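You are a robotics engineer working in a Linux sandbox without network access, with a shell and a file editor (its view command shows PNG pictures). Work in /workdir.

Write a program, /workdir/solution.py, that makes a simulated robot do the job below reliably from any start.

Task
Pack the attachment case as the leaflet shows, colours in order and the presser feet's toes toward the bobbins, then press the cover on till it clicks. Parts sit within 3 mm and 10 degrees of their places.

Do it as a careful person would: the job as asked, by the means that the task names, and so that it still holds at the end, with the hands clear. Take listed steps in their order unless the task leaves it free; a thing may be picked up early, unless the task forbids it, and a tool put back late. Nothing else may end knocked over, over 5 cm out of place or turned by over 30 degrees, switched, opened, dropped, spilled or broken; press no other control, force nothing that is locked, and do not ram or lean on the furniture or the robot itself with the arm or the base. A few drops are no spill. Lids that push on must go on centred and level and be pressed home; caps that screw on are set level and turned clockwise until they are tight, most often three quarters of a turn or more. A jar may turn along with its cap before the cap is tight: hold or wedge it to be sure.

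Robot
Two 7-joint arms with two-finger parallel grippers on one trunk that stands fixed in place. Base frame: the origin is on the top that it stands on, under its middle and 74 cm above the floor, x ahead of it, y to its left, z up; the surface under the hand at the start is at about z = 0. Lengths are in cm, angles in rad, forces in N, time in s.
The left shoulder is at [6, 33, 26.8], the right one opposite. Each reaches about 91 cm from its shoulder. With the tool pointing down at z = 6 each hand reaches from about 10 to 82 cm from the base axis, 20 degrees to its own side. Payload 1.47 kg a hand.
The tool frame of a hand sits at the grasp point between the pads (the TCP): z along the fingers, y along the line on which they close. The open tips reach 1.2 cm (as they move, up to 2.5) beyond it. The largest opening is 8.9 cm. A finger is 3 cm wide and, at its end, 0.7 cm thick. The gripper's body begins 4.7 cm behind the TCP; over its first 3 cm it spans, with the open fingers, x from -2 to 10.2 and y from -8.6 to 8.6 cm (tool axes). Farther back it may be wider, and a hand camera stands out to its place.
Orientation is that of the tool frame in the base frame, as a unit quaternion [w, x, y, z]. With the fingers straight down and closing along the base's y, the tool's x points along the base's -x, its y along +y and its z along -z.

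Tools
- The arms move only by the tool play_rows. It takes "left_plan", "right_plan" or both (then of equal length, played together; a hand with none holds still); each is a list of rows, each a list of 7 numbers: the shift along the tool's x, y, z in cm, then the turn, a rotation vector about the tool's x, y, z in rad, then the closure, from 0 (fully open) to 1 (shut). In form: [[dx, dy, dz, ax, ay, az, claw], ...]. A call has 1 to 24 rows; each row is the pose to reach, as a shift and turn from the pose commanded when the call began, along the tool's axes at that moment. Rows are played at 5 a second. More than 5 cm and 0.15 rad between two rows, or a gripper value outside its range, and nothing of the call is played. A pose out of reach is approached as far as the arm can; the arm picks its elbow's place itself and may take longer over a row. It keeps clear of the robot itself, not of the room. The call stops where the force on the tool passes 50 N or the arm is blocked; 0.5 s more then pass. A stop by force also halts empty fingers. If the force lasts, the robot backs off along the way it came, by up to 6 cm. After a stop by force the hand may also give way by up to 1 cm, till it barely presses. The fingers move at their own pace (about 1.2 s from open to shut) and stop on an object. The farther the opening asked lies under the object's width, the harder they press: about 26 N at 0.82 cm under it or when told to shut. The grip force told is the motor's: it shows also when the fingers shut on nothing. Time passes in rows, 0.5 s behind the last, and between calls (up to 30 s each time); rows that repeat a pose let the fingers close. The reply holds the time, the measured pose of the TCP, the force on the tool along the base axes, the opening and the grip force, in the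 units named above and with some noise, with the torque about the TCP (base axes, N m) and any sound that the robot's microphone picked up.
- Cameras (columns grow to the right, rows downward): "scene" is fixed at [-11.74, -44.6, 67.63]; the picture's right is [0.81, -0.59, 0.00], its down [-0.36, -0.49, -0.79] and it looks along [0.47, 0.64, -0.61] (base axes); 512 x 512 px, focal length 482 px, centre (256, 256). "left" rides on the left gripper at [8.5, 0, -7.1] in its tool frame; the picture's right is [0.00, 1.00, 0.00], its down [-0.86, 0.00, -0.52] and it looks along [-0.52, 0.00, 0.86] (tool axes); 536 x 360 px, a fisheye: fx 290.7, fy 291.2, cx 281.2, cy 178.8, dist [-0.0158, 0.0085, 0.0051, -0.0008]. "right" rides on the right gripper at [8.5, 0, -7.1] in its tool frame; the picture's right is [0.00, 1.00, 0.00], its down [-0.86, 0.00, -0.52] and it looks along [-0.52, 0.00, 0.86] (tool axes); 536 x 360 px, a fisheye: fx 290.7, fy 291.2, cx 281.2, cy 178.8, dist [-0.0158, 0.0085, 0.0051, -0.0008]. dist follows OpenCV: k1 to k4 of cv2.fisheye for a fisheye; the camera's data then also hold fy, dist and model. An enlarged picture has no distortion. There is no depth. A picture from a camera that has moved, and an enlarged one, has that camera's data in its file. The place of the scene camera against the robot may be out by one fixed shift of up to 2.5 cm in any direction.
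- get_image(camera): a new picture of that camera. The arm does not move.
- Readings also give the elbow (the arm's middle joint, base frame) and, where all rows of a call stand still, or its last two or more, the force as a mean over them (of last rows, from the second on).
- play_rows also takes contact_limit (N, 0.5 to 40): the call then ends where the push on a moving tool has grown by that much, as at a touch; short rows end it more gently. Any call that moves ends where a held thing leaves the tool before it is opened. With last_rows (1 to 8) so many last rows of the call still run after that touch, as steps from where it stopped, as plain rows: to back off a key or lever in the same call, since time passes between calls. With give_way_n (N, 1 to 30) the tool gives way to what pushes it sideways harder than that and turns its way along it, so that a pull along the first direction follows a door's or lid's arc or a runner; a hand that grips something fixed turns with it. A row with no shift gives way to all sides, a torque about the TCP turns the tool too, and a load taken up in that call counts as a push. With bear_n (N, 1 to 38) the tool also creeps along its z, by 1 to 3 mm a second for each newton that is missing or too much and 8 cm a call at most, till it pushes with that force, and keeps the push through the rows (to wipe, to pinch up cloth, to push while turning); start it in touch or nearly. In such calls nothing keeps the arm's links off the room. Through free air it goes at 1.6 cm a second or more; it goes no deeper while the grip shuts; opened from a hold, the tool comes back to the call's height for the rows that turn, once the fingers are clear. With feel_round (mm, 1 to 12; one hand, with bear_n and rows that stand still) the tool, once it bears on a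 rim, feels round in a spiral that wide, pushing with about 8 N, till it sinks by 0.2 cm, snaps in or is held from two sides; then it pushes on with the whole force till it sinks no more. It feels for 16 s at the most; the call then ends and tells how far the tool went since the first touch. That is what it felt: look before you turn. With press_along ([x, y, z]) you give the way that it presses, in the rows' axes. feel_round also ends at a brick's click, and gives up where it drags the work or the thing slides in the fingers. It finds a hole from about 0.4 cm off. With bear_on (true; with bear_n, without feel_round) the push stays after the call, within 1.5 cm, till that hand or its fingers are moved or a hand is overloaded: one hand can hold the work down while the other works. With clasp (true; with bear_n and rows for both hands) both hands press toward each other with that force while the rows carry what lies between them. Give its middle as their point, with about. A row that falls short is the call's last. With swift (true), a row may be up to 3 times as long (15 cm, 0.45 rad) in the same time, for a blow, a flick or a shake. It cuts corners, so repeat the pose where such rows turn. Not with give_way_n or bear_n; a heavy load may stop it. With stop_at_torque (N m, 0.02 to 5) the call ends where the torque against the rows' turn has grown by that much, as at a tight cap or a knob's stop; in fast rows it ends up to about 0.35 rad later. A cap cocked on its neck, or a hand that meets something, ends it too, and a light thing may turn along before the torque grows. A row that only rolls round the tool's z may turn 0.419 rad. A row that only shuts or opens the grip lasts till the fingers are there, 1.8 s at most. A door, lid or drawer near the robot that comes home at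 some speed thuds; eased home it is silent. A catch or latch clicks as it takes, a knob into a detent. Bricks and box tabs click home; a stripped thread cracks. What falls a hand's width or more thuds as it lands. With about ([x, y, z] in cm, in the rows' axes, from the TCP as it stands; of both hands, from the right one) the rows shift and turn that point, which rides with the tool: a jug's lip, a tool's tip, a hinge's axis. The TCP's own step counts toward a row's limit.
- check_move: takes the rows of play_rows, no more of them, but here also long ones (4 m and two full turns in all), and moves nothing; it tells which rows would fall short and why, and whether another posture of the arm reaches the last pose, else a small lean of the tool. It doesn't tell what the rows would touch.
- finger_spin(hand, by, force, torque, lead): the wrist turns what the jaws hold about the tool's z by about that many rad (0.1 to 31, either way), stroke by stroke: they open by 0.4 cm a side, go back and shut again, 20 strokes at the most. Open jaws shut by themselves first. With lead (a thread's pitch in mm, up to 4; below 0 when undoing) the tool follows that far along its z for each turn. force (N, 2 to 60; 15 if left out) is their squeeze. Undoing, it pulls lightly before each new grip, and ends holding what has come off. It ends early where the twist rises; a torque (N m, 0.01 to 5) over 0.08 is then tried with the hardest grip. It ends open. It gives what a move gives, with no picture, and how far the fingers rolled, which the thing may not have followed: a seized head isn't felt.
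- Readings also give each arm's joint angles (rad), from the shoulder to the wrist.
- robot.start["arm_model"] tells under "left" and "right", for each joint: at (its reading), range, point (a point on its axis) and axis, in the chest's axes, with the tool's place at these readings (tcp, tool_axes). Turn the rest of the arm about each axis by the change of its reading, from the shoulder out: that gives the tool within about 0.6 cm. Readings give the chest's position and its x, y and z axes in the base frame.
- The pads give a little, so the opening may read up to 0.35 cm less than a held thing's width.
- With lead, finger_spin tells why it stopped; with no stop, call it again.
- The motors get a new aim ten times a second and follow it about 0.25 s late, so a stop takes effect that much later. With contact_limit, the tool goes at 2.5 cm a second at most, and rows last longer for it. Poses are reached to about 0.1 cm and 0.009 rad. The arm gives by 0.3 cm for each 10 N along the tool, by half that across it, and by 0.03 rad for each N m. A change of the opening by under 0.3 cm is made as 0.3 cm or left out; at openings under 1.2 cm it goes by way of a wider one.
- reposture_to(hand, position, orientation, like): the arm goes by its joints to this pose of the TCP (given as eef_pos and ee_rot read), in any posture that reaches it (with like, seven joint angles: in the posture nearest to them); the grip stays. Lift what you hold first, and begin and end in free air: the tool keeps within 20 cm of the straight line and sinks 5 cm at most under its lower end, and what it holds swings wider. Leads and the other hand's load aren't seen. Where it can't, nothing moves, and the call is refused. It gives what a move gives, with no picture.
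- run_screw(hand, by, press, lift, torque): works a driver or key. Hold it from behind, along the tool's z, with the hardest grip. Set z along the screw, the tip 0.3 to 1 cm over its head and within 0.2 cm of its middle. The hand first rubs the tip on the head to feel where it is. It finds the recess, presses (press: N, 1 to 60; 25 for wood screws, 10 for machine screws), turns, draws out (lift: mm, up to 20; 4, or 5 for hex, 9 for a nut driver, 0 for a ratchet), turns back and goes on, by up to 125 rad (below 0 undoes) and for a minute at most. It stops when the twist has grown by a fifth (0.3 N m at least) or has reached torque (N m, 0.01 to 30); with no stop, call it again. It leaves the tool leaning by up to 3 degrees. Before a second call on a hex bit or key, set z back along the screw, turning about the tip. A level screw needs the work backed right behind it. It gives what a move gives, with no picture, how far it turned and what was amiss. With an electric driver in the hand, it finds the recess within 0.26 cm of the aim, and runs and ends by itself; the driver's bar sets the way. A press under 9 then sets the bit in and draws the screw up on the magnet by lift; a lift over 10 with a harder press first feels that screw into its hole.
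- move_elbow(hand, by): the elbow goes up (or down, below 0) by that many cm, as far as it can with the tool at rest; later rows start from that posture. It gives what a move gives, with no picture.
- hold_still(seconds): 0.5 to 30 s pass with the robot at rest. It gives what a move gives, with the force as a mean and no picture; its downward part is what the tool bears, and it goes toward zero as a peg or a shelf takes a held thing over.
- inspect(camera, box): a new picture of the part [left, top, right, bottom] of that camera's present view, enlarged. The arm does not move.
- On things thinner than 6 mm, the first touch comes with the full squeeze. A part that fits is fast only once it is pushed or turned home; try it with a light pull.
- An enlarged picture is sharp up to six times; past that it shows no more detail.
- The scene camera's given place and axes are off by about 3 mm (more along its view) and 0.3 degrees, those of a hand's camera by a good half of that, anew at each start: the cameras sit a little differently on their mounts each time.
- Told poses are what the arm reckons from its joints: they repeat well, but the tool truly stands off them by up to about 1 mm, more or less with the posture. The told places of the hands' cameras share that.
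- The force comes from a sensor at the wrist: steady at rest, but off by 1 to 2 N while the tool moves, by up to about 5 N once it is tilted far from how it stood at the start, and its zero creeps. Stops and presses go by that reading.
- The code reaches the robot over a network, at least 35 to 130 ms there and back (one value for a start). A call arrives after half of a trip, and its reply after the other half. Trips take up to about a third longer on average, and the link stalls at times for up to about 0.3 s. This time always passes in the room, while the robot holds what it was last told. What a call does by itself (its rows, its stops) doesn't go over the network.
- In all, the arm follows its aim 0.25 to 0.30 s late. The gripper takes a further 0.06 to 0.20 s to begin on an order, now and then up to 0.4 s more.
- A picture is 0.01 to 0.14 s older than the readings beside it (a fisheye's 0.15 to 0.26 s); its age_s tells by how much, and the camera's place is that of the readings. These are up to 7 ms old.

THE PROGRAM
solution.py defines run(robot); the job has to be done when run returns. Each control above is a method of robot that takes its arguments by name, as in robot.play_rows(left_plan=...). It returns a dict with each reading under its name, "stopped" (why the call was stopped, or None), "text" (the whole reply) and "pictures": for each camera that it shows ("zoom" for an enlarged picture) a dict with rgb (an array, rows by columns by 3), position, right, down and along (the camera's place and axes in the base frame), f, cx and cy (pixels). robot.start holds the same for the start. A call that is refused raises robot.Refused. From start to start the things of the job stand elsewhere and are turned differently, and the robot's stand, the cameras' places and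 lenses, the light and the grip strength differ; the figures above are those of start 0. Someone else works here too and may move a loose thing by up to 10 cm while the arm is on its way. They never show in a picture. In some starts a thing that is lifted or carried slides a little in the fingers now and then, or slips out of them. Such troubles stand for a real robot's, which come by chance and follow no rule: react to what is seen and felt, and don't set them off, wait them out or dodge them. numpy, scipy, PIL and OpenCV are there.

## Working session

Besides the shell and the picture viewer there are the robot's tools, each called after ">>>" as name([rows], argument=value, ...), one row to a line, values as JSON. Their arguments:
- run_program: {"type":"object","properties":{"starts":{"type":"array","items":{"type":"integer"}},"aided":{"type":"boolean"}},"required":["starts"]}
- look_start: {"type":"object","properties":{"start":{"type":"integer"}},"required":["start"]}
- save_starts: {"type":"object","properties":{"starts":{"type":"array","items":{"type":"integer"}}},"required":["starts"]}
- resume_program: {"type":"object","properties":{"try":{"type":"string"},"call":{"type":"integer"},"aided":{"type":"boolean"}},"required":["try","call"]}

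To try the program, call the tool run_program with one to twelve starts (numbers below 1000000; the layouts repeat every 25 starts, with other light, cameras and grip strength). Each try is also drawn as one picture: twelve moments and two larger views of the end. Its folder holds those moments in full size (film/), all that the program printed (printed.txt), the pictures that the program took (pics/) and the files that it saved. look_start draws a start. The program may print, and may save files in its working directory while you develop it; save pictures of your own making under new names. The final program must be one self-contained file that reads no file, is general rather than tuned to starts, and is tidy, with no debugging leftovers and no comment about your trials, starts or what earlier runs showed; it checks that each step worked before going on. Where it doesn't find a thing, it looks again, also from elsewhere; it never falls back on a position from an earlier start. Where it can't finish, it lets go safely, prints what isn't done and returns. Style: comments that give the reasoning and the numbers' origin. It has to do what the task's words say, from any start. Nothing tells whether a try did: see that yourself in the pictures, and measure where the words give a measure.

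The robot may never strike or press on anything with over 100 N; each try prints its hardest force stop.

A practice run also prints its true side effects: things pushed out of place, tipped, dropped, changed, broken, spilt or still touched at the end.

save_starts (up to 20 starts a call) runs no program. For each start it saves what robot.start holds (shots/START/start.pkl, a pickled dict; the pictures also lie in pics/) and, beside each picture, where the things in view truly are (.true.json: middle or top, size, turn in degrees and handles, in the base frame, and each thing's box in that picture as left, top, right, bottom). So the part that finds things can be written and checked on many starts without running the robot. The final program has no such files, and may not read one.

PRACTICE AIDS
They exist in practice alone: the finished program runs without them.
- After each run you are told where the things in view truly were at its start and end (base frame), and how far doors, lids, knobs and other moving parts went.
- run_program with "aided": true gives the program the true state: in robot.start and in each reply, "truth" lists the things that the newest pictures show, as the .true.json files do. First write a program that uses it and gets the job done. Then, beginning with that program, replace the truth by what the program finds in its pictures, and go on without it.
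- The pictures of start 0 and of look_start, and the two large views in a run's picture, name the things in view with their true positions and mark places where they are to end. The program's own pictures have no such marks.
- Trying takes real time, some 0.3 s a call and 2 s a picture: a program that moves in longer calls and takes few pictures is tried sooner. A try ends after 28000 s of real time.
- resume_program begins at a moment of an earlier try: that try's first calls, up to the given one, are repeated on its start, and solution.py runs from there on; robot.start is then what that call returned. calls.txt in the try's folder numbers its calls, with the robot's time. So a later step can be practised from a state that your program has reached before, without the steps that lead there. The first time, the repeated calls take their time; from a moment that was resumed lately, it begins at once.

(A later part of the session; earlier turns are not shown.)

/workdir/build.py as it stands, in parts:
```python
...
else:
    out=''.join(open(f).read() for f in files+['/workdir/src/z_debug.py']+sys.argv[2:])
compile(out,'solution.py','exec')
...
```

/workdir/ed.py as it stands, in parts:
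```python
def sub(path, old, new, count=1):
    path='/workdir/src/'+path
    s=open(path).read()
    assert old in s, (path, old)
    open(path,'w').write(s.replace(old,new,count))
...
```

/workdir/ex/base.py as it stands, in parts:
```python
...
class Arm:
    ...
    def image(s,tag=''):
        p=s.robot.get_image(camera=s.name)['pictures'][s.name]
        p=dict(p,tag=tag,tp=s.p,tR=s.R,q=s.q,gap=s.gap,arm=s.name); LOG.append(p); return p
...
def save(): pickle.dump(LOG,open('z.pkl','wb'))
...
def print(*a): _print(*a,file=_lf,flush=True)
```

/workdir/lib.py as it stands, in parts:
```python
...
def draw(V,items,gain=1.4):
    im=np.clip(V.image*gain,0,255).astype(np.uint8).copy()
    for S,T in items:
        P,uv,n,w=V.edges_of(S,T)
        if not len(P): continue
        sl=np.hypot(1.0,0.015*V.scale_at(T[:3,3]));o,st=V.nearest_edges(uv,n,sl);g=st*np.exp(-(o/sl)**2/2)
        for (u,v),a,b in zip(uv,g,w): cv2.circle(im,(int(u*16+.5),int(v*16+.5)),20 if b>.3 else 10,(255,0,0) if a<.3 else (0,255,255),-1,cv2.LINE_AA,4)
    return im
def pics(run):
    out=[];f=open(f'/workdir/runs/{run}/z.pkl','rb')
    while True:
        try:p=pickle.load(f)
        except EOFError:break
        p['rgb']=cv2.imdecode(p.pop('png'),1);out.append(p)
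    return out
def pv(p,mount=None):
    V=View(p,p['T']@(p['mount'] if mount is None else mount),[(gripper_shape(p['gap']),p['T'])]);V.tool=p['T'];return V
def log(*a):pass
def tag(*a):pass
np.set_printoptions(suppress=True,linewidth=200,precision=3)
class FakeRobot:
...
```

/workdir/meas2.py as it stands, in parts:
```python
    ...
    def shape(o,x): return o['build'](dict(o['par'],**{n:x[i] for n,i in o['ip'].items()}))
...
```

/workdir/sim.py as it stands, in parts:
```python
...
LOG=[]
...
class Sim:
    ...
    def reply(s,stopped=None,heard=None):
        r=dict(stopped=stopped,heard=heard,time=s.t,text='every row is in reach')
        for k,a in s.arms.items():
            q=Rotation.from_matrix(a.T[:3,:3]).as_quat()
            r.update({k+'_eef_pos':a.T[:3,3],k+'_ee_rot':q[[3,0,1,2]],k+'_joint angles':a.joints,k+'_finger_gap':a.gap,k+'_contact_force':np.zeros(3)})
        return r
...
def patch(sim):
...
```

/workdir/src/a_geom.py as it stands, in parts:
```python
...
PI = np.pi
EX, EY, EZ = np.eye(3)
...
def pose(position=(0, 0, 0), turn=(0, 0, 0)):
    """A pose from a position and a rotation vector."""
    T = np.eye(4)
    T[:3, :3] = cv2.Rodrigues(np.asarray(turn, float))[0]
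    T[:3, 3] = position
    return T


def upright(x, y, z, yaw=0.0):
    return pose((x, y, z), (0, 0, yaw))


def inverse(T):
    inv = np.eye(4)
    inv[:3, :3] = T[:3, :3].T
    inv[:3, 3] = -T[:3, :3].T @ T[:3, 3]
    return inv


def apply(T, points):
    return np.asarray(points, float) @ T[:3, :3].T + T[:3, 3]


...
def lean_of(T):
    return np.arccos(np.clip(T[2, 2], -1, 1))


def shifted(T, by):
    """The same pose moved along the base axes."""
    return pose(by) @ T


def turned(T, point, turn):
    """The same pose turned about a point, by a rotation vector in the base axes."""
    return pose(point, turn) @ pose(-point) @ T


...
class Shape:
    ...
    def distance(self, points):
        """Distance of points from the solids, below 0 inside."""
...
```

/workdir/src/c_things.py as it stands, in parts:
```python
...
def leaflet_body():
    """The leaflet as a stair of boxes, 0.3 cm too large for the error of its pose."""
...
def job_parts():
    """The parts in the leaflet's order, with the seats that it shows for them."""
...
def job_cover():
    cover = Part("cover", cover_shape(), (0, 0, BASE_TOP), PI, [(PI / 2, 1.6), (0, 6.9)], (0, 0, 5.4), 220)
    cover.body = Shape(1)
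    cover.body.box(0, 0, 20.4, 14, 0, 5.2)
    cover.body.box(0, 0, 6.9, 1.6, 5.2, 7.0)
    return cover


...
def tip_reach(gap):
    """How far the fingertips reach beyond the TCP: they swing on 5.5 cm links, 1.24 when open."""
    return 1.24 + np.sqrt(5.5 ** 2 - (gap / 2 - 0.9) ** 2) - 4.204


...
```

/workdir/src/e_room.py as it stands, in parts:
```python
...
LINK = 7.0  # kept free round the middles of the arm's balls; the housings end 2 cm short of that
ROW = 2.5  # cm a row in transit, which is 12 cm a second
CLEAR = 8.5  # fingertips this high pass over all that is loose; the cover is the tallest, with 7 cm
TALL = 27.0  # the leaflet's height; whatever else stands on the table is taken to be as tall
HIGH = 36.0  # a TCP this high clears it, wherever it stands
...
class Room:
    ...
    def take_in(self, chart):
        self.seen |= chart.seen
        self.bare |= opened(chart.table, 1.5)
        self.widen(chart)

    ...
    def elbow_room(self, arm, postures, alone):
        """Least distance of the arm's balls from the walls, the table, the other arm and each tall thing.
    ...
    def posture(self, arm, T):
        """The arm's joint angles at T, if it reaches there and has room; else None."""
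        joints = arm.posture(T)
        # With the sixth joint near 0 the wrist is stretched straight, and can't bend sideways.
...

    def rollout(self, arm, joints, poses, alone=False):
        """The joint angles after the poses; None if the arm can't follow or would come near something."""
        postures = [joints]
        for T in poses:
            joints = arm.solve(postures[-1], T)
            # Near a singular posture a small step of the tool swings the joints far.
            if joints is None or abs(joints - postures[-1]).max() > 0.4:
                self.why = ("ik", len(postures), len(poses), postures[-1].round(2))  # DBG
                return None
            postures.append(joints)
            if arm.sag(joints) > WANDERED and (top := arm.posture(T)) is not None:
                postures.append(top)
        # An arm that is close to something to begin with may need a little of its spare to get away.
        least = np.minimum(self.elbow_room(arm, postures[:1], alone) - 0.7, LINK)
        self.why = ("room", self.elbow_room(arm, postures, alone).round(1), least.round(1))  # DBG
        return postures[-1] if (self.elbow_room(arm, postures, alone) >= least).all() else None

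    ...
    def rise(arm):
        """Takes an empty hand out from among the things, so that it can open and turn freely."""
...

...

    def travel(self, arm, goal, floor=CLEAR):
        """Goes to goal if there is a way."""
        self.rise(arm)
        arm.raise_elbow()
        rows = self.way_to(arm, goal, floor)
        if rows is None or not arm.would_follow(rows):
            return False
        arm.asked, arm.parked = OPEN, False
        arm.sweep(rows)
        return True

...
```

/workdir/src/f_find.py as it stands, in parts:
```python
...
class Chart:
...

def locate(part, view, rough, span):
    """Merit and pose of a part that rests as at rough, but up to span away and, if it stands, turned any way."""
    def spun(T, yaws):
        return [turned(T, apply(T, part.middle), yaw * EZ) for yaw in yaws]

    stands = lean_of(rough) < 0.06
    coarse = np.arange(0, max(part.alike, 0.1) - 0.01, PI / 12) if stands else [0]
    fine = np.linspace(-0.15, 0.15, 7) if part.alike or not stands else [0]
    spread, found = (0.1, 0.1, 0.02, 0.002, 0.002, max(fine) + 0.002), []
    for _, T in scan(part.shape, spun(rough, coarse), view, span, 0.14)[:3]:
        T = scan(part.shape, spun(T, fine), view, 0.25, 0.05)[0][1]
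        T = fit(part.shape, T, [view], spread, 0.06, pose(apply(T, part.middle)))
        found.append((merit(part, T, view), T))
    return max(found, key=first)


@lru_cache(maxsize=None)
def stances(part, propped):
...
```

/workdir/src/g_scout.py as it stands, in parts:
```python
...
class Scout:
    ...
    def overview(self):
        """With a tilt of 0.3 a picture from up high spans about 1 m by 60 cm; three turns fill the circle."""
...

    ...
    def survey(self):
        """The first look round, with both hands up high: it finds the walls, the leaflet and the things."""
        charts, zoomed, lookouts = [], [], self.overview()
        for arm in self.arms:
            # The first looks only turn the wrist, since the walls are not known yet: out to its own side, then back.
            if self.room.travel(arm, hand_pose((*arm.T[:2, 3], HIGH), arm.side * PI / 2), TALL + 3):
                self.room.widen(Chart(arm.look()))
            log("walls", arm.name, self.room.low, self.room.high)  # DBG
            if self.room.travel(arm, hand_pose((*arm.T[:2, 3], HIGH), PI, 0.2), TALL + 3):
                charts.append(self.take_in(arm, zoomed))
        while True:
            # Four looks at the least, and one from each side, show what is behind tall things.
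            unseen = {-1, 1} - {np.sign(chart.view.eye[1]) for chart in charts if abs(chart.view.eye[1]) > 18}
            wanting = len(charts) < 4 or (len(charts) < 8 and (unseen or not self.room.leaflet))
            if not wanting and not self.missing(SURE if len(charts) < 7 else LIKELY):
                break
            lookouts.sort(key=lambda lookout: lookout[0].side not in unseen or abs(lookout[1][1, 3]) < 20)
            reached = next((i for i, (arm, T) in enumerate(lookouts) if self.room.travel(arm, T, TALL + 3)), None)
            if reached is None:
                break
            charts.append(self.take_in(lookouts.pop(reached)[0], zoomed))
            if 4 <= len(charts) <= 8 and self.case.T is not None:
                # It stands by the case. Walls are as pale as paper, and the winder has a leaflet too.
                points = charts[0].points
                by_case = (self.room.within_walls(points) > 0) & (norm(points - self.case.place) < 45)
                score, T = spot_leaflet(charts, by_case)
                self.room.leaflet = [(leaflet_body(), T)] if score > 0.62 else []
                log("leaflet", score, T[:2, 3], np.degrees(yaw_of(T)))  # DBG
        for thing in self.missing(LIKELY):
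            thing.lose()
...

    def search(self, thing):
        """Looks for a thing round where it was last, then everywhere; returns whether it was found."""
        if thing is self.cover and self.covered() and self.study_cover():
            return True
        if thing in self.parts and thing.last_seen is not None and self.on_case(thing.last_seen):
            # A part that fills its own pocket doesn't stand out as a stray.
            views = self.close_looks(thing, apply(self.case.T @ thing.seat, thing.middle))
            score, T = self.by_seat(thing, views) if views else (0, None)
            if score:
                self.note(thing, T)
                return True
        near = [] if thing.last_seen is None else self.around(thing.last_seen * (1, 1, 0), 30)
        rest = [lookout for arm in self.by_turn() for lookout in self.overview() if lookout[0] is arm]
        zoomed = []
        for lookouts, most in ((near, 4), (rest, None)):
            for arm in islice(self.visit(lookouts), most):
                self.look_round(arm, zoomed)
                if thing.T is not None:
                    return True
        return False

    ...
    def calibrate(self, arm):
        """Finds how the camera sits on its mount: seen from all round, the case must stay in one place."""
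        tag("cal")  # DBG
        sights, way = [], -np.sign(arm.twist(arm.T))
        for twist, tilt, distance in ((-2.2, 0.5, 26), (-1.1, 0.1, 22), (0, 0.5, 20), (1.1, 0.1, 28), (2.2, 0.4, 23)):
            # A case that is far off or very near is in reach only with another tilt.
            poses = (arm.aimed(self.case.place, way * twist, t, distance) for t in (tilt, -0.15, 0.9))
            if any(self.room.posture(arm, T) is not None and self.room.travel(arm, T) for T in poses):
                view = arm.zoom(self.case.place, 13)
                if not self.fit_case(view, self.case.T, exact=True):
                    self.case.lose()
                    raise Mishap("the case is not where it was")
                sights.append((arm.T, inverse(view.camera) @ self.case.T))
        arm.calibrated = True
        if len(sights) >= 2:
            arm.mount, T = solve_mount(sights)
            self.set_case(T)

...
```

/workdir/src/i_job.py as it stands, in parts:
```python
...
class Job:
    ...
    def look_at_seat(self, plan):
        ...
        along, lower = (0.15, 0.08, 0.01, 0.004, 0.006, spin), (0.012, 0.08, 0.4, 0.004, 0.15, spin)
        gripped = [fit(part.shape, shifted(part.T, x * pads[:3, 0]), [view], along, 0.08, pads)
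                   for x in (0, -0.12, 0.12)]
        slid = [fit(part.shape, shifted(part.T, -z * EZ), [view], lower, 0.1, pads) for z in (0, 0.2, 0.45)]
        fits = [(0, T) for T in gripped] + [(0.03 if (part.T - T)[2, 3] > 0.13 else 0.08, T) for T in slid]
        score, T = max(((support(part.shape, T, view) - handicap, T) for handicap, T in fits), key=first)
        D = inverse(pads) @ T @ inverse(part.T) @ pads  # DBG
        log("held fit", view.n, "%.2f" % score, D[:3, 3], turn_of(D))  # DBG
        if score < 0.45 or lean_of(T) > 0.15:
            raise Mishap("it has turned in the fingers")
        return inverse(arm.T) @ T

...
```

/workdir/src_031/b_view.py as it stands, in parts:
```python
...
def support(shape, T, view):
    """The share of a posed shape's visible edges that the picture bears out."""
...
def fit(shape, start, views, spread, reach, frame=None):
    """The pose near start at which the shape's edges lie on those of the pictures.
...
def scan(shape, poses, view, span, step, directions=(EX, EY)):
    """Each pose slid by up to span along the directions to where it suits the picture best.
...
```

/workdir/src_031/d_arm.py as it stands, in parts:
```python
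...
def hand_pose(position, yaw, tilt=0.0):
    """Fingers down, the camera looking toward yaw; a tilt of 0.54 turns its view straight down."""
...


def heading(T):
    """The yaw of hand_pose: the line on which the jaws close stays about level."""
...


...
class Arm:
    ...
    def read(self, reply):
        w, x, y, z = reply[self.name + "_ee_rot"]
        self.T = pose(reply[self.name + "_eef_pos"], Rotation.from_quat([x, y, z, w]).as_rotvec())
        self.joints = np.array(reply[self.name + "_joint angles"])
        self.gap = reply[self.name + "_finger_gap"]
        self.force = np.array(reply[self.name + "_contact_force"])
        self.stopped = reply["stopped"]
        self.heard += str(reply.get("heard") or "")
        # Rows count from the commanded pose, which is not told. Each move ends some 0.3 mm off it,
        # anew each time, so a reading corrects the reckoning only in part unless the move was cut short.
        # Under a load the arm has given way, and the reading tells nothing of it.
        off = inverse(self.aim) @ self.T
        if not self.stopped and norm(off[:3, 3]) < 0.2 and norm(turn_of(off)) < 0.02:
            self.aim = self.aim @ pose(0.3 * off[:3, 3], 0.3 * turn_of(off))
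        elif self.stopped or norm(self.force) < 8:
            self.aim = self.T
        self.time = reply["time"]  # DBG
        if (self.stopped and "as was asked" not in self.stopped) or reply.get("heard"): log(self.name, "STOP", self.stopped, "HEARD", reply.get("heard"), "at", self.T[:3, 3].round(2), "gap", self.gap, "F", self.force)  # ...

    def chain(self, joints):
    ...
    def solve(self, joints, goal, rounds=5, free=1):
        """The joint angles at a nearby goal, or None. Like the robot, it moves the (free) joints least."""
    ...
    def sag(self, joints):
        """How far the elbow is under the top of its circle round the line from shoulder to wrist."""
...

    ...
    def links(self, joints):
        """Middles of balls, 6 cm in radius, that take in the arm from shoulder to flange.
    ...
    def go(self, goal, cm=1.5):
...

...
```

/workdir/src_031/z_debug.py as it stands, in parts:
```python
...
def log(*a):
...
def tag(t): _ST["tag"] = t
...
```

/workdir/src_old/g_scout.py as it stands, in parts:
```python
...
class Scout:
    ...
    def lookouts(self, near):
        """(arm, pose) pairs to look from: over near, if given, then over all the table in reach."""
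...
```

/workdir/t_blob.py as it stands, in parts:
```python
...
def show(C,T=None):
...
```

View /workdir/v/weak.png

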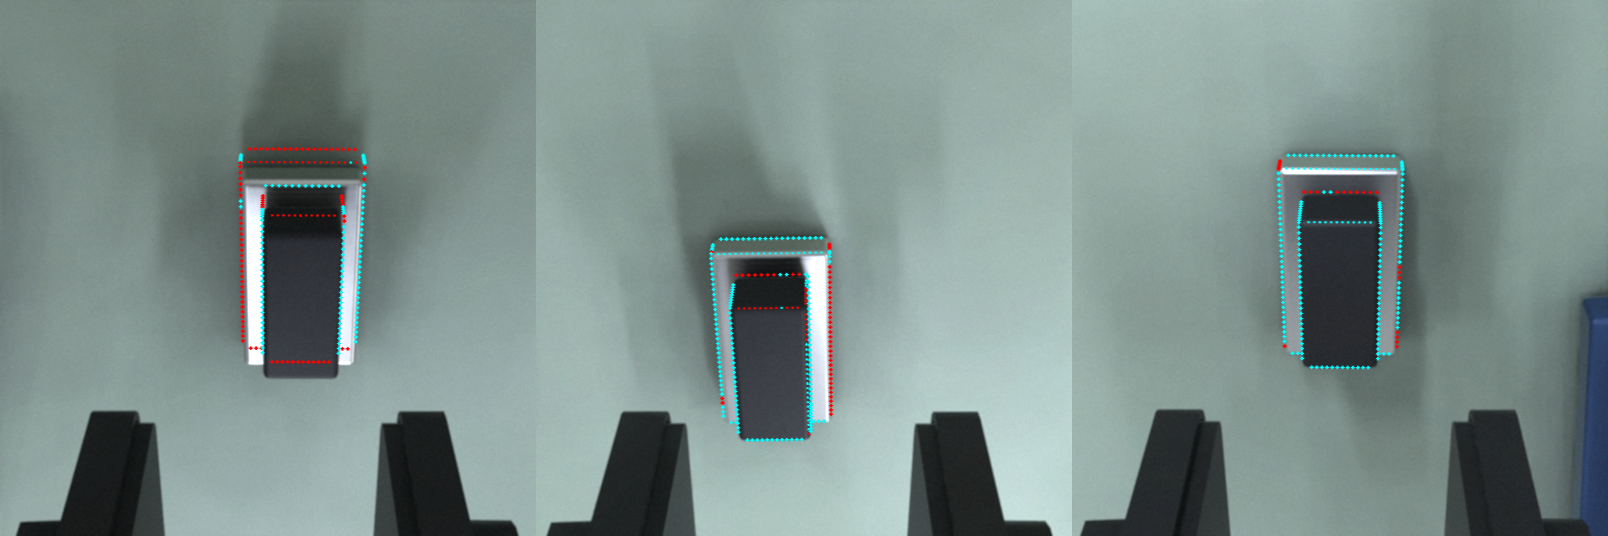

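```bash
cd /workdir && cat t_margins.py; python t_margins.py 029 030 031 032 2>&1 | cut -c1-200 | tail -60
```

```text
import glob,re,sys,numpy as np,pickle
from collections import defaultdict
D=defaultdict(list)
for f in sorted(glob.glob('runs/0*/log.txt')):
    if f<'runs/'+sys.argv[1] or 'resume' in f: continue
    run=f[5:-8]; tags={}
    try:
        z=open(f[:-7]+'z.pkl','rb')
        while True:
            p=pickle.load(z); tags[p['n']]=p['tag'] if isinstance(p['tag'],str) else p['tag'][0]
    except (EOFError,FileNotFoundError): pass
    cur=''
    for l in open(f):
        w=l.split()
        if len(w)<3: continue
        if w[1]=='==': cur=' '.join(x for x in w[2:] if x[0].isalpha() and x!='False')
        if run=='030_start113' and re.match(r'\d',w[0]) and float(w[0])>610: break
        if w[1:3]==['pick','fit']: D['pick'].append((float(w[4]),run,cur))
        if w[1:3]==['case','fit']: D['case '+tags.get(int(w[3]),'?')+(' cover' if cur=='cover' else '')].append((float(w[4]),run,w[0]))
        if w[1:3]==['cover','fit']: D['cover'+(' pick' if cur=='cover' else '')].append((float(w[3]),run,w[0]))
        if w[1:3]==['in','seat']: D['in seat'+(' review' if cur=='cover' else '')].append((float(w[-2]),run,' '.join(w[3:-2]),w[-1]))
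        if w[1]=='leaflet': D['leaflet'].append((round(float(w[2]),2),run))
        if w[1:3]==['spot','case']: D['spot'].append((round(float(w[3]),2),run))
        if w[1]=='study' and w[2]!='cover': D['study'].append((float(w[w.index('at')-1]),run,cur))
        if l.startswith('   ') and not re.match(r'\s*\d',l) and 'array' in l: D['survey'].append((float(re.search(r' (\d\.\d\d) ',l).group(1)),run,l[3:20]))
for k,v in D.items(): print(k,len(v),'med %.2f'%np.median([x[0] for x in v]),'\n    ',sorted(v)[:7])
print('in-seat offsets',sorted(((float(x[-1]),x[0],x[1],x[2]) for k in('in seat','in seat review') for x in D[k]),reverse=True)[:10])
spot 38 med 0.70 
     [(0.28, '030_start113'), (0.55, '031_start210'), (0.56, '030_start112'), (0.57, '032_start312'), (0.58, '029_start24'), (0.6, '032_start306'), (0.63, '029_start22')]
case survey 37 med 0.87 
     [(0.79, '030_start113', '13.4'), (0.79, '031_start113', '13.4'), (0.8, '032_start306', '9.5'), (0.81, '031_start207', '15.4'), (0.82, '029_start24', '10.0'), (0.82, '030_start112', '10.0'), (0.82
cover 43 med 0.79 
     [(0.18, '032_start322', '13.2'), (0.28, '032_start322', '36.8'), (0.32, '031_start218', '10.3'), (0.37, '032_start323', '9.8'), (0.38, '030_start113', '36.3'), (0.48, '030_start114', '38.1'), (0.
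leaflet 69 med 0.82 
     [(0.72, '030_start106'), (0.72, '032_start306'), (0.76, '030_start124'), (0.77, '030_start112'), (0.78, '029_start24'), (0.78, '030_start112'), (0.78, '030_start112')]
survey 540 med 0.83 
     [(0.55, '031_start207', 'purple needle pac'), (0.6, '030_start103', 'zip foot 0.60 (ar'), (0.6, '030_start113', 'bobbin case 0.60 '), (0.6, '030_start113', 'seam guide 0.60 ('), (0.6, '030_start1
case cal 320 med 0.86 
     [(0.68, '032_start315', '411.3'), (0.71, '029_start24', '369.8'), (0.72, '029_start15', '415.9'), (0.72, '031_start113', '245.2'), (0.74, '032_start315', '408.4'), (0.74, '032_start315', '416.6')
pick 569 med 0.83 
     [(0.0, '030_start106', 'hemming foot'), (0.0, '030_start109', 'orange needle pack'), (0.0, '030_start116', 'hemming foot'), (0.0, '031_start113', 'red bobbin'), (0.0, '031_start200', 'oil bottle'
case seat 595 med 0.85 
     [(0.64, '032_start306', '535.7'), (0.67, '030_start121', '540.2'), (0.67, '030_start123', '446.9'), (0.67, '032_start314', '563.7'), (0.68, '032_start303', '539.3'), (0.68, '032_start314', '559.0
in seat 474 med 0.96 
     [(0.24, '032_start314', 'hemming foot 68', '0.03'), (0.26, '032_start312', 'hemming foot 68', '0.11'), (0.29, '032_start312', 'hemming foot 63', '0.06'), (0.29, '032_start314', 'hemming foot 73',
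case review cover 45 med 0.72 
     [(0.6, '031_start113', '531.8'), (0.62, '031_start210', '768.4'), (0.64, '032_start314', '623.9'), (0.65, '029_start22', '541.0'), (0.66, '032_start320', '472.8'), (0.67, '030_start113', '576.5')
in seat review 503 med 0.95 
     [(0.58, '032_start314', 'seam guide 111', '0.03'), (0.67, '030_start114', 'seam guide 102', '0.07'), (0.68, '031_start207', 'seam guide 125', '0.07'), (0.69, '032_start306', 'seam guide 112', '0.
cover pick 41 med 0.79 
     [(0.66, '031_start113', '557.5'), (0.67, '031_start113', '498.4'), (0.68, '030_start113', '597.5'), (0.68, '031_start113', '539.6'), (0.71, '032_start306', '661.2'), (0.72, '029_start22', '548.4'
case seat cover 36 med 0.55 
     [(0.41, '030_start113', '606.8'), (0.44, '031_start113', '569.6'), (0.47, '029_start24', '701.9'), (0.49, '032_start306', '671.0'), (0.5, '029_start22', '559.5'), (0.5, '031_start207', '859.4'), 
study 44 med 0.78 
     [(0.55, '032_start306', 'seam guide'), (0.57, '032_start314', 'hemming foot'), (0.64, '030_start113', 'bobbin case'), (0.65, '029_start24', 'purple needle pack'), (0.67, '032_start323', 'bobbin c
case case 13 med 0.79 
     [(0.71, '031_start200', '349.9'), (0.73, '030_start109', '445.4'), (0.74, '032_start314', '366.0'), (0.75, '031_start210', '718.9'), (0.76, '031_start207', '465.6'), (0.78, '029_start24', '559.4'
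case cal cover 5 med 0.84 
     [(0.7, '031_start204', '653.8'), (0.79, '031_start204', '650.6'), (0.84, '031_start204', '659.2'), (0.86, '031_start204', '647.5'), (0.87, '031_start204', '644.1')]
in-seat offsets [(0.59, 0.83, '031_start207', 'purple needle pack 108'), (0.43, 0.74, '031_start207', 'purple needle pack 109'), (0.42, 0.95, '030_start124', 'purple needle pack 102'), (0.42, 0.95, '0
```

```bash
cd /workdir && cat > t_span.py <<'EOF'
from lib import *
import lib,inspect,time
src=open('src/f_find.py').read(); i=src.index('def locate'); j=src.index('@lru_cache',i)
exec(src[i:j].replace('def locate','def locate2').replace('view, 0.25, 0.05','view, 0.45, 0.05'))
parts={p.name:p for p in job_parts()}
n=0;t1=t2=0
for d in sorted(glob.glob('runs/03[12]_*')):
    for p in pics(d[5:]):
        t=p['tag']
        if isinstance(t,tuple) and t[0]=='pick' and p['rgb'].shape[0]>400 and t[1] in parts:
            V=pv(p); g=parts[t[1]]
            a=time.process_time(); s,T=locate(g,V,t[2],1.5); b=time.process_time(); s2,T2=locate2(g,V,t[2],1.5); t1+=b-a; t2+=time.process_time()-b; n+=1
            if abs(s-s2)>0.03 and max(s,s2)>0.35: print(d[5:],p['n'],t[1],'%.2f -> %.2f'%(s,s2),(T2-T)[:3,3],flush=True)
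print(n,t1/n,t2/n)
EOF
timeout 570 python t_span.py
```

```text
031_start217 82 seam guide 0.74 -> 0.83 [-0.029  0.034 -0.006]
032_start306 95 seam guide 0.48 -> 0.65 [-0.3   -0.08   0.008]
363 0.1270752433691463 0.10811170524517891
```

```bash
cd /workdir && python - <<'EOF'
import glob,collections
D=collections.defaultdict(list)
for f in sorted(glob.glob('runs/0[23]*/log.txt')):
    if f<'runs/029' or 'resume' in f: continue
    cur=''
    for l in open(f):
        w=l.split()
        if len(w)<3: continue
        if w[1]=='==': cur=' '.join(x for x in w[2:] if x[0].isalpha() and x!='False')
        if w[1:3]==['held','fit']: D[cur].append((float(w[4]),f[5:-8]))
for k,v in D.items(): print(k,len(v),sorted(v)[len(v)//2][0],sorted(v)[:5])
EOF
grep -E "held fit" runs/03[12]*/log.txt | awk '$5<0.6' | cut -c1-150
```

```text
red bobbin 53 0.89 [(0.81, '031_start201'), (0.82, '030_start109'), (0.82, '032_start303'), (0.83, '031_start204'), (0.84, '030_start113')]
yellow bobbin 46 0.87 [(0.79, '032_start306'), (0.8, '032_start306'), (0.81, '031_start113'), (0.82, '031_start205'), (0.82, '031_start205')]
green bobbin 41 0.84 [(0.7, '032_start306'), (0.71, '032_start306'), (0.74, '032_start312'), (0.75, '032_start314'), (0.77, '031_start113')]
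blue bobbin 43 0.86 [(0.73, '032_start306'), (0.76, '031_start201'), (0.76, '031_start201'), (0.77, '032_start314'), (0.78, '031_start201')]
zip foot 42 0.82 [(0.6, '031_start113'), (0.64, '030_start113'), (0.64, '032_start320'), (0.68, '031_start201'), (0.68, '032_start306')]
gliding foot 44 0.84 [(0.61, '031_start113'), (0.65, '030_start113'), (0.72, '031_start201'), (0.74, '032_start306'), (0.76, '031_start207')]
hemming foot 40 0.86 [(0.68, '031_start113'), (0.73, '030_start113'), (0.78, '031_start201'), (0.78, '031_start205'), (0.79, '031_start211')]
bobbin case 89 0.89 [(0.78, '032_start314'), (0.81, '032_start303'), (0.82, '030_start113'), (0.82, '031_start113'), (0.82, '031_start210')]
orange needle pack 58 0.89 [(0.8, '032_start303'), (0.81, '032_start312'), (0.81, '032_start312'), (0.82, '031_start210'), (0.84, '030_start112')]
purple needle pack 55 0.87 [(0.54, '031_start207'), (0.61, '032_start312'), (0.62, '032_start312'), (0.62, '032_start312'), (0.62, '032_start312')]
oil bottle 38 0.84 [(0.68, '032_start306'), (0.76, '031_start201'), (0.77, '032_start320'), (0.78, '031_start210'), (0.78, '032_start314')]
seam guide 46 0.74 [(0.41, '032_start306'), (0.68, '030_start106'), (0.68, '032_start306'), (0.69, '032_start303'), (0.69, '032_start309')]
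cover 35 0.7 [(0.51, '032_start306'), (0.58, '031_start113'), (0.59, '031_start207'), (0.62, '031_start204'), (0.63, '031_start217')]
```

```bash
cd /workdir && cat > tmp.py <<'EOF'
from lib import *
from PIL import Image
c=job_cover(); ims=[]
for d in ('032_start306','031_start113','031_start207','032_start319'):
    p=[p for p in pics(d) if isinstance(p['tag'],tuple) and p['tag'][:2]==('seat','cover')][-1]
    V=pv(p); T0=p['T']@p['tag'][2]; pads=p['T']@pose((0,0,tip_reach(1.6)-0.6))
    T=fit(c.shape,T0,[V],(0.15,0.08,0.01,0.004,0.006,0.004),0.08,pads)
    print(d,'%.2f'%support(c.shape,T,V),'x',['%.2f'%support(c.shape,shifted(T,x*pads[:3,0]),V) for x in(-1,-.5,-.2,.2,.5,1)],'tip',['%.2f'%support(c.shape,turned(T,pads[:3,3],a*pads[:3,1]),V) for a in(-.3,-.1,.1,.3)])
    ims.append(cv2.resize(draw(V,[(c.shape,T)],1.5),(800,int(800*V.image.shape[0]/V.image.shape[1]))))
h=max(i.shape[0] for i in ims); ims=[np.pad(i,((0,h-i.shape[0]),(0,0),(0,0))) for i in ims]
Image.fromarray(np.vstack([np.hstack(ims[:2]),np.hstack(ims[2:])])).save('v/weak.png')
EOF
python tmp.py
```

```text
032_start306 0.49 x ['0.33', '0.34', '0.38', '0.36', '0.33', '0.36'] tip ['0.26', '0.28', '0.32', '0.25']
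031_start113 0.58 x ['0.35', '0.37', '0.42', '0.36', '0.34', '0.41'] tip ['0.23', '0.30', '0.28', '0.20']
031_start207 0.57 x ['0.40', '0.43', '0.47', '0.39', '0.40', '0.44'] tip ['0.28', '0.34', '0.34', '0.24']
032_start319 0.71 x ['0.42', '0.45', '0.52', '0.47', '0.41', '0.49'] tip ['0.22', '0.36', '0.33', '0.22']
```

View /workdir/v/weak.png

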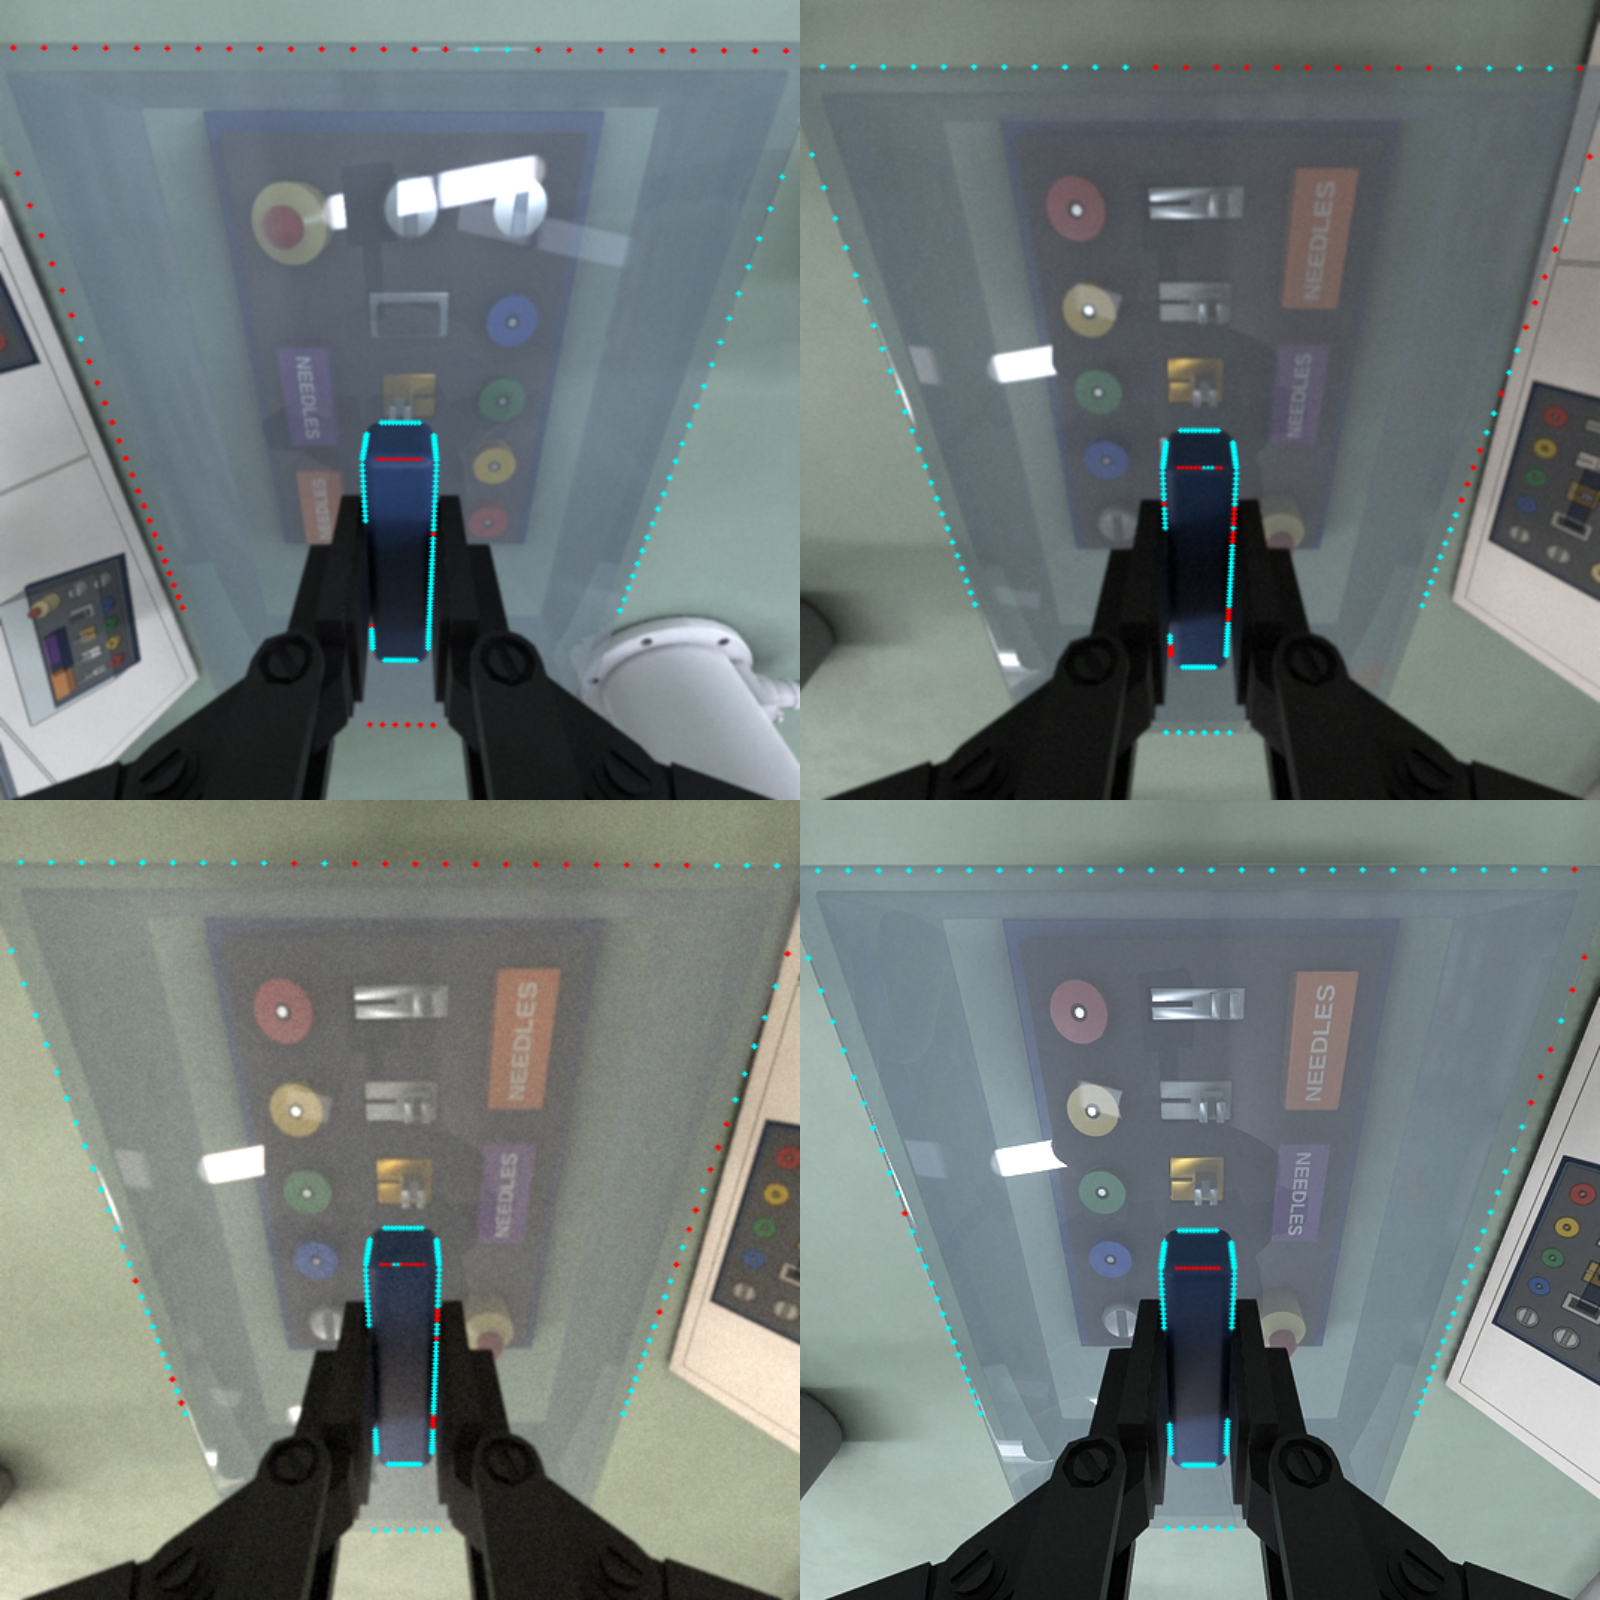

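```bash
cd /workdir && cat > tmp.py <<'EOF'
from lib import *
a=Arm(FakeRobot(21),'left'); high=np.array([73.5,48.5])
for yaw in (PI,PI/2,-PI/2):
    T=hand_pose((49.84,23.76,36.03),yaw,0.3); top=a.posture(T)
    if top is None: print(yaw,None); continue
    q=top.copy()
    for j in np.linspace(0,-0.326,6):
        q[2]=j; q=a.solve(q,T,30,np.arange(7)!=2)
    print(yaw,top,q,'clear top %.1f real %.1f'%((high-a.links(top)[:,:2]).min(),(high-a.links(q)[:,:2]).min()),'sag %.2f'%a.sag(q))
EOF
python tmp.py
```

```text
3.141592653589793 [ 0.24  -0.335  0.     2.092 -0.079  1.093  0.266] [ 0.632 -0.356 -0.326  2.088 -0.225  1.113  0.381] clear top 7.1 real 3.8 sag 0.21
1.5707963267948966 [ 0.052 -0.133  0.     1.839  0.303  1.426 -1.562] [ 0.408 -0.142 -0.326  1.842  0.257  1.413 -1.524] clear top 8.1 real 6.8 sag 0.03
-1.5707963267948966 [ 0.361 -0.028  0.     1.701 -0.28   1.577  1.945] [ 0.693 -0.029 -0.326  1.7   -0.289  1.579  1.952] clear top 10.0 real 9.8 sag 0.00
```

```bash
cd /workdir && cat > tmp.py <<'EOF'
from ed import *
sub('f_find.py','view, 0.25, 0.05)[0][1]','view, 0.45, 0.05)[0][1]')
sub('f_find.py','''        T = scan(part.shape, spun(T, fine), view''','''        # Long edges outweigh the ends, so the coarse scan may be three of its steps off along a part.
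        T = scan(part.shape, spun(T, fine), view''')
sub('i_job.py','''        if score < 0.45 or lean_of(T) > 0.15:
''','''        # Of the cover's faint rim, which is half of its edges, little may show.
        if score < (0.38 if part is self.cover else 0.45) or lean_of(T) > 0.15:
''')
sub('e_room.py','''        # An arm that is close to something to begin with may need a little of its spare to get away.
        least = np.minimum(self.elbow_room(arm, postures[:1], alone) - 0.7, LINK)
''','''        # An arm that is close to something to begin with may use up a little of its spare to get away.
        start = self.elbow_room(arm, postures[:1], alone)
        least = np.minimum(np.clip(NARROW, start - 0.7, start - 0.1), LINK)
''')
sub('e_room.py','''ROW = 2.5''','''NARROW = 5.7  # and at the very least, on the way out of a tight spot
ROW = 2.5''')
sub('e_room.py','''    def travel(self, arm, goal, floor=CLEAR):
        """Goes to goal if there is a way."""
        self.rise(arm)
''','''    def travel(self, arm, goal, floor=CLEAR):
        """Goes to goal if there is a way, and if there is room to raise the elbow there, as the next move will."""
        return self.posture(arm, goal) is not None and self.steer(arm, goal, floor)

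    def steer(self, arm, goal, floor):
        """Goes to goal if there is a way."""
        self.rise(arm)
''')
sub('g_scout.py','''            if self.room.travel(arm, hand_pose((*arm.T[:2, 3], HIGH), arm.side * PI / 2), TALL + 3):''','''            if self.room.steer(arm, hand_pose((*arm.T[:2, 3], HIGH), arm.side * PI / 2), TALL + 3):''')
sub('g_scout.py','''            if self.room.travel(arm, hand_pose((*arm.T[:2, 3], HIGH), PI, 0.2), TALL + 3):''','''            if self.room.steer(arm, hand_pose((*arm.T[:2, 3], HIGH), PI, 0.2), TALL + 3):''')
sub('g_scout.py','''if any(self.room.posture(arm, T) is not None and self.room.travel(arm, T) for T in poses):''','''if any(self.room.travel(arm, T) for T in poses):''')
sub('g_scout.py','''            reached = next((i for i, (arm, T) in enumerate(lookouts) if self.room.travel(arm, T, TALL + 3)), None)
            if reached is None:
                break
            charts.append(self.take_in(lookouts.pop(reached)[0], zoomed))
''','''            arm = self.go_to_first(lookouts)
            if arm is None:
                break
            charts.append(self.take_in(arm, zoomed))
''')
sub('g_scout.py','''    def search(self, thing):
''','''    def go_to_first(self, lookouts):
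        """Goes, up high, to the first lookout that it can and strikes that off; returns the arm, or None."""
        for i, (arm, T) in enumerate(lookouts):
            try:
                if self.room.travel(arm, T, TALL + 3):
                    return lookouts.pop(i)[0]
            except Mishap as trouble:
                print(f"{arm.name} arm: {trouble}")
                del lookouts[i]
                return self.go_to_first(lookouts)
        return None

    def search(self, thing):
''')
sub('d_arm.py','''        self.time = reply["time"]  # DBG
''','''        self.time = reply["time"]  # DBG
        trace(self)  # DBG
''')
open('src/z_debug.py','a').write('''_TF = open("trace.txt", "w")
def trace(arm): print(arm.time, arm.name, *arm.joints, file=_TF, flush=True)
''')
s=open('lib.py').read().replace('def tag(*a):pass','def tag(*a):pass\ndef trace(*a):pass'); open('lib.py','w').write(s)
EOF
python tmp.py && python build.py debug && cat > t_survey.py <<'EOF'
from sim import *
import sim as S
for n in map(int,sys.argv[1:]):
  for order in range(3):
    LOG.clear(); s=Sim(n,np.random.default_rng(0),0); patch(s); job=Job(s); sc=job.scout; r=sc.room
    mins=[99]
    def body(a): mins.append((s.high-a.links(a.joints)[:,:2]).min())
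    s.body=body
    for a in job.arms: a.read(s.reply()); a.go(shifted(a.T,(HIGH-a.T[2,3])*EZ),4.5)
    for a in job.arms:
        ok1=r.steer(a,hand_pose((*a.T[:2,3],HIGH),a.side*PI/2),TALL+3); r.low,r.high=s.low,s.high
        ok2=r.steer(a,hand_pose((*a.T[:2,3],HIGH),PI,0.2),TALL+3)
    m0=min(mins); L=sc.overview(); got=[]
    if order: L=[L[i] for i in np.random.default_rng(order).permutation(len(L))]
    while (a:=sc.go_to_first(L)) is not None: got.append((a.name[0],*a.T[:2,3].round().astype(int).tolist(),round(heading(a.T),1)))
    print(n,'first %.1f all %.1f'%(m0,min(mins)),len(got),[g for g in got if g[0]=='l'] if not order else '',flush=True)
EOF
timeout 550 python t_survey.py 3 21 23 9 14
```

```text
debug 2541 lines
3 first 20.0 all 7.0 24 [('l', 34, 23, np.float64(-1.6)), ('l', 44, 4, np.float64(3.1)), ('l', 44, 4, np.float64(1.6)), ('l', 44, 4, np.float64(-1.6)), ('l', 24, 8, np.float64(-1.6)), ('l', 50, 24, np.float64(1.6)), ('l', 34, 23, np.float64(1.6)), ('l', 50, 24, np.float64(3.1)), ('l', 50, 24, np.float64(-1.6))]
3 first 20.0 all 7.0 23 
3 first 20.0 all 7.7 23 
21 first 14.7 all 7.2 20 [('l', 44, 4, np.float64(-3.1)), ('l', 44, 4, np.float64(1.6)), ('l', 44, 4, np.float64(-1.6)), ('l', 50, 24, np.float64(1.6)), ('l', 50, 24, np.float64(-1.6))]
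21 first 14.7 all 7.9 17 
21 first 14.7 all 7.1 19 
23 first 15.0 all 7.7 19 [('l', 44, 4, np.float64(-3.1)), ('l', 44, 4, np.float64(1.6)), ('l', 44, 4, np.float64(-1.6)), ('l', 50, 24, np.float64(-1.6))]
23 first 15.0 all 7.0 20 
23 first 15.0 all 7.8 18 
9 first 10.6 all 10.6 30 [('l', 34, 23, np.float64(-3.1)), ('l', 34, 23, np.float64(1.6)), ('l', 34, 23, np.float64(-1.6)), ('l', 44, 4, np.float64(-3.1)), ('l', 44, 4, np.float64(1.6)), ('l', 44, 4, np.float64(-1.6)), ('l', 24, 8, np.float64(-3.1)), ('l', 24, 8, np.float64(1.6)), ('l', 24, 8, np.float64(-1.6)), ('l', 50, 24, np.float64(-3.1)), ('l', 50, 24, np.float64(1.6)), ('l', 50, 24, np.float64(-1.6)), ('l', 32, 46, np.float64(-3.1)), ('l', 32, 46, np.float64(1.6)), ('l', 32, 46, np.float64(-1.6))]
9 first 10.6 all 10.6 30 
9 first 10.6 all 10.6 30 
14 first 25.5 all 13.5 30 [('l', 34, 23, np.float64(-3.1)), ('l', 34, 23, np.float64(1.6)), ('l', 34, 23, np.float64(-1.6)), ('l', 44, 4, np.float64(-3.1)), ('l', 44, 4, np.float64(1.6)), ('l', 44, 4, np.float64(-1.6)), ('l', 24, 8, np.float64(-3.1)), ('l', 24, 8, np.float64(1.6)), ('l', 24, 8, np.float64(-1.6)), ('l', 50, 24, np.float64(-3.1)), ('l', 50, 24, np.float64(1.6)), ('l', 50, 24, np.float64(-1.6)), ('l', 32, 46, np.float64(-3.1)), ('l', 32, 46, np.float64(1.6)), ('l', 32, 46, np.float64(-1.6))]
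14 first 25.5 all 13.5 30 
14 first 25.5 all 13.5 30 
```

```bash
cd /workdir && (MOVES=0.1 nohup python sim.py 0.15 41 $(seq 0 24) > v/s41.txt 2>&1 &) ; cat > t_trace.py <<'EOF'
from lib import *
import sys,re
for d in sorted(glob.glob('runs/0*_*')):
    if d[5:8] not in sys.argv[1:] or not os.path.exists(d+'/trace.txt'): continue
    R=FakeRobot(int(d.split('start')[1])%25); arms={k:Arm(R,k) for k in('left','right')}
    L=open(d+'/log.txt').read()
    m=re.search(r'survey \d+ \[(.*?)\] \[(.*?)\]',L) or list(re.finditer(r'walls \w+ \[(.*?)\] \[(.*?)\]',L))[-1]
    low,high=(np.array([float(x) for x in g.split()]) for g in m.groups())
    m=list(re.finditer(r'leaflet \S+ \[(.*?)\] (\S+)',L))[-1]; LT=upright(*map(float,m.group(1).split()),0,np.radians(float(m.group(2)))); LB=leaflet_body()
    out=[]
    for l in open(d+'/trace.txt'):
        w=l.split(); B=arms[w[1]].links(np.array(w[2:],float))
        out.append((np.minimum(B[:,:2]-low,high-B[:,:2]).min(),LB.distance(apply(inverse(LT),B)).min(),float(w[0]),w[1]))
    b=min(out); c=min(out,key=lambda o:o[1])
    print(d[5:],high,'wall %.1f at %.0f %s'%(b[0],*b[2:]),'| leaflet %.1f at %.0f %s'%(c[1],*c[2:]))
EOF
```

```text
(no output)
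```

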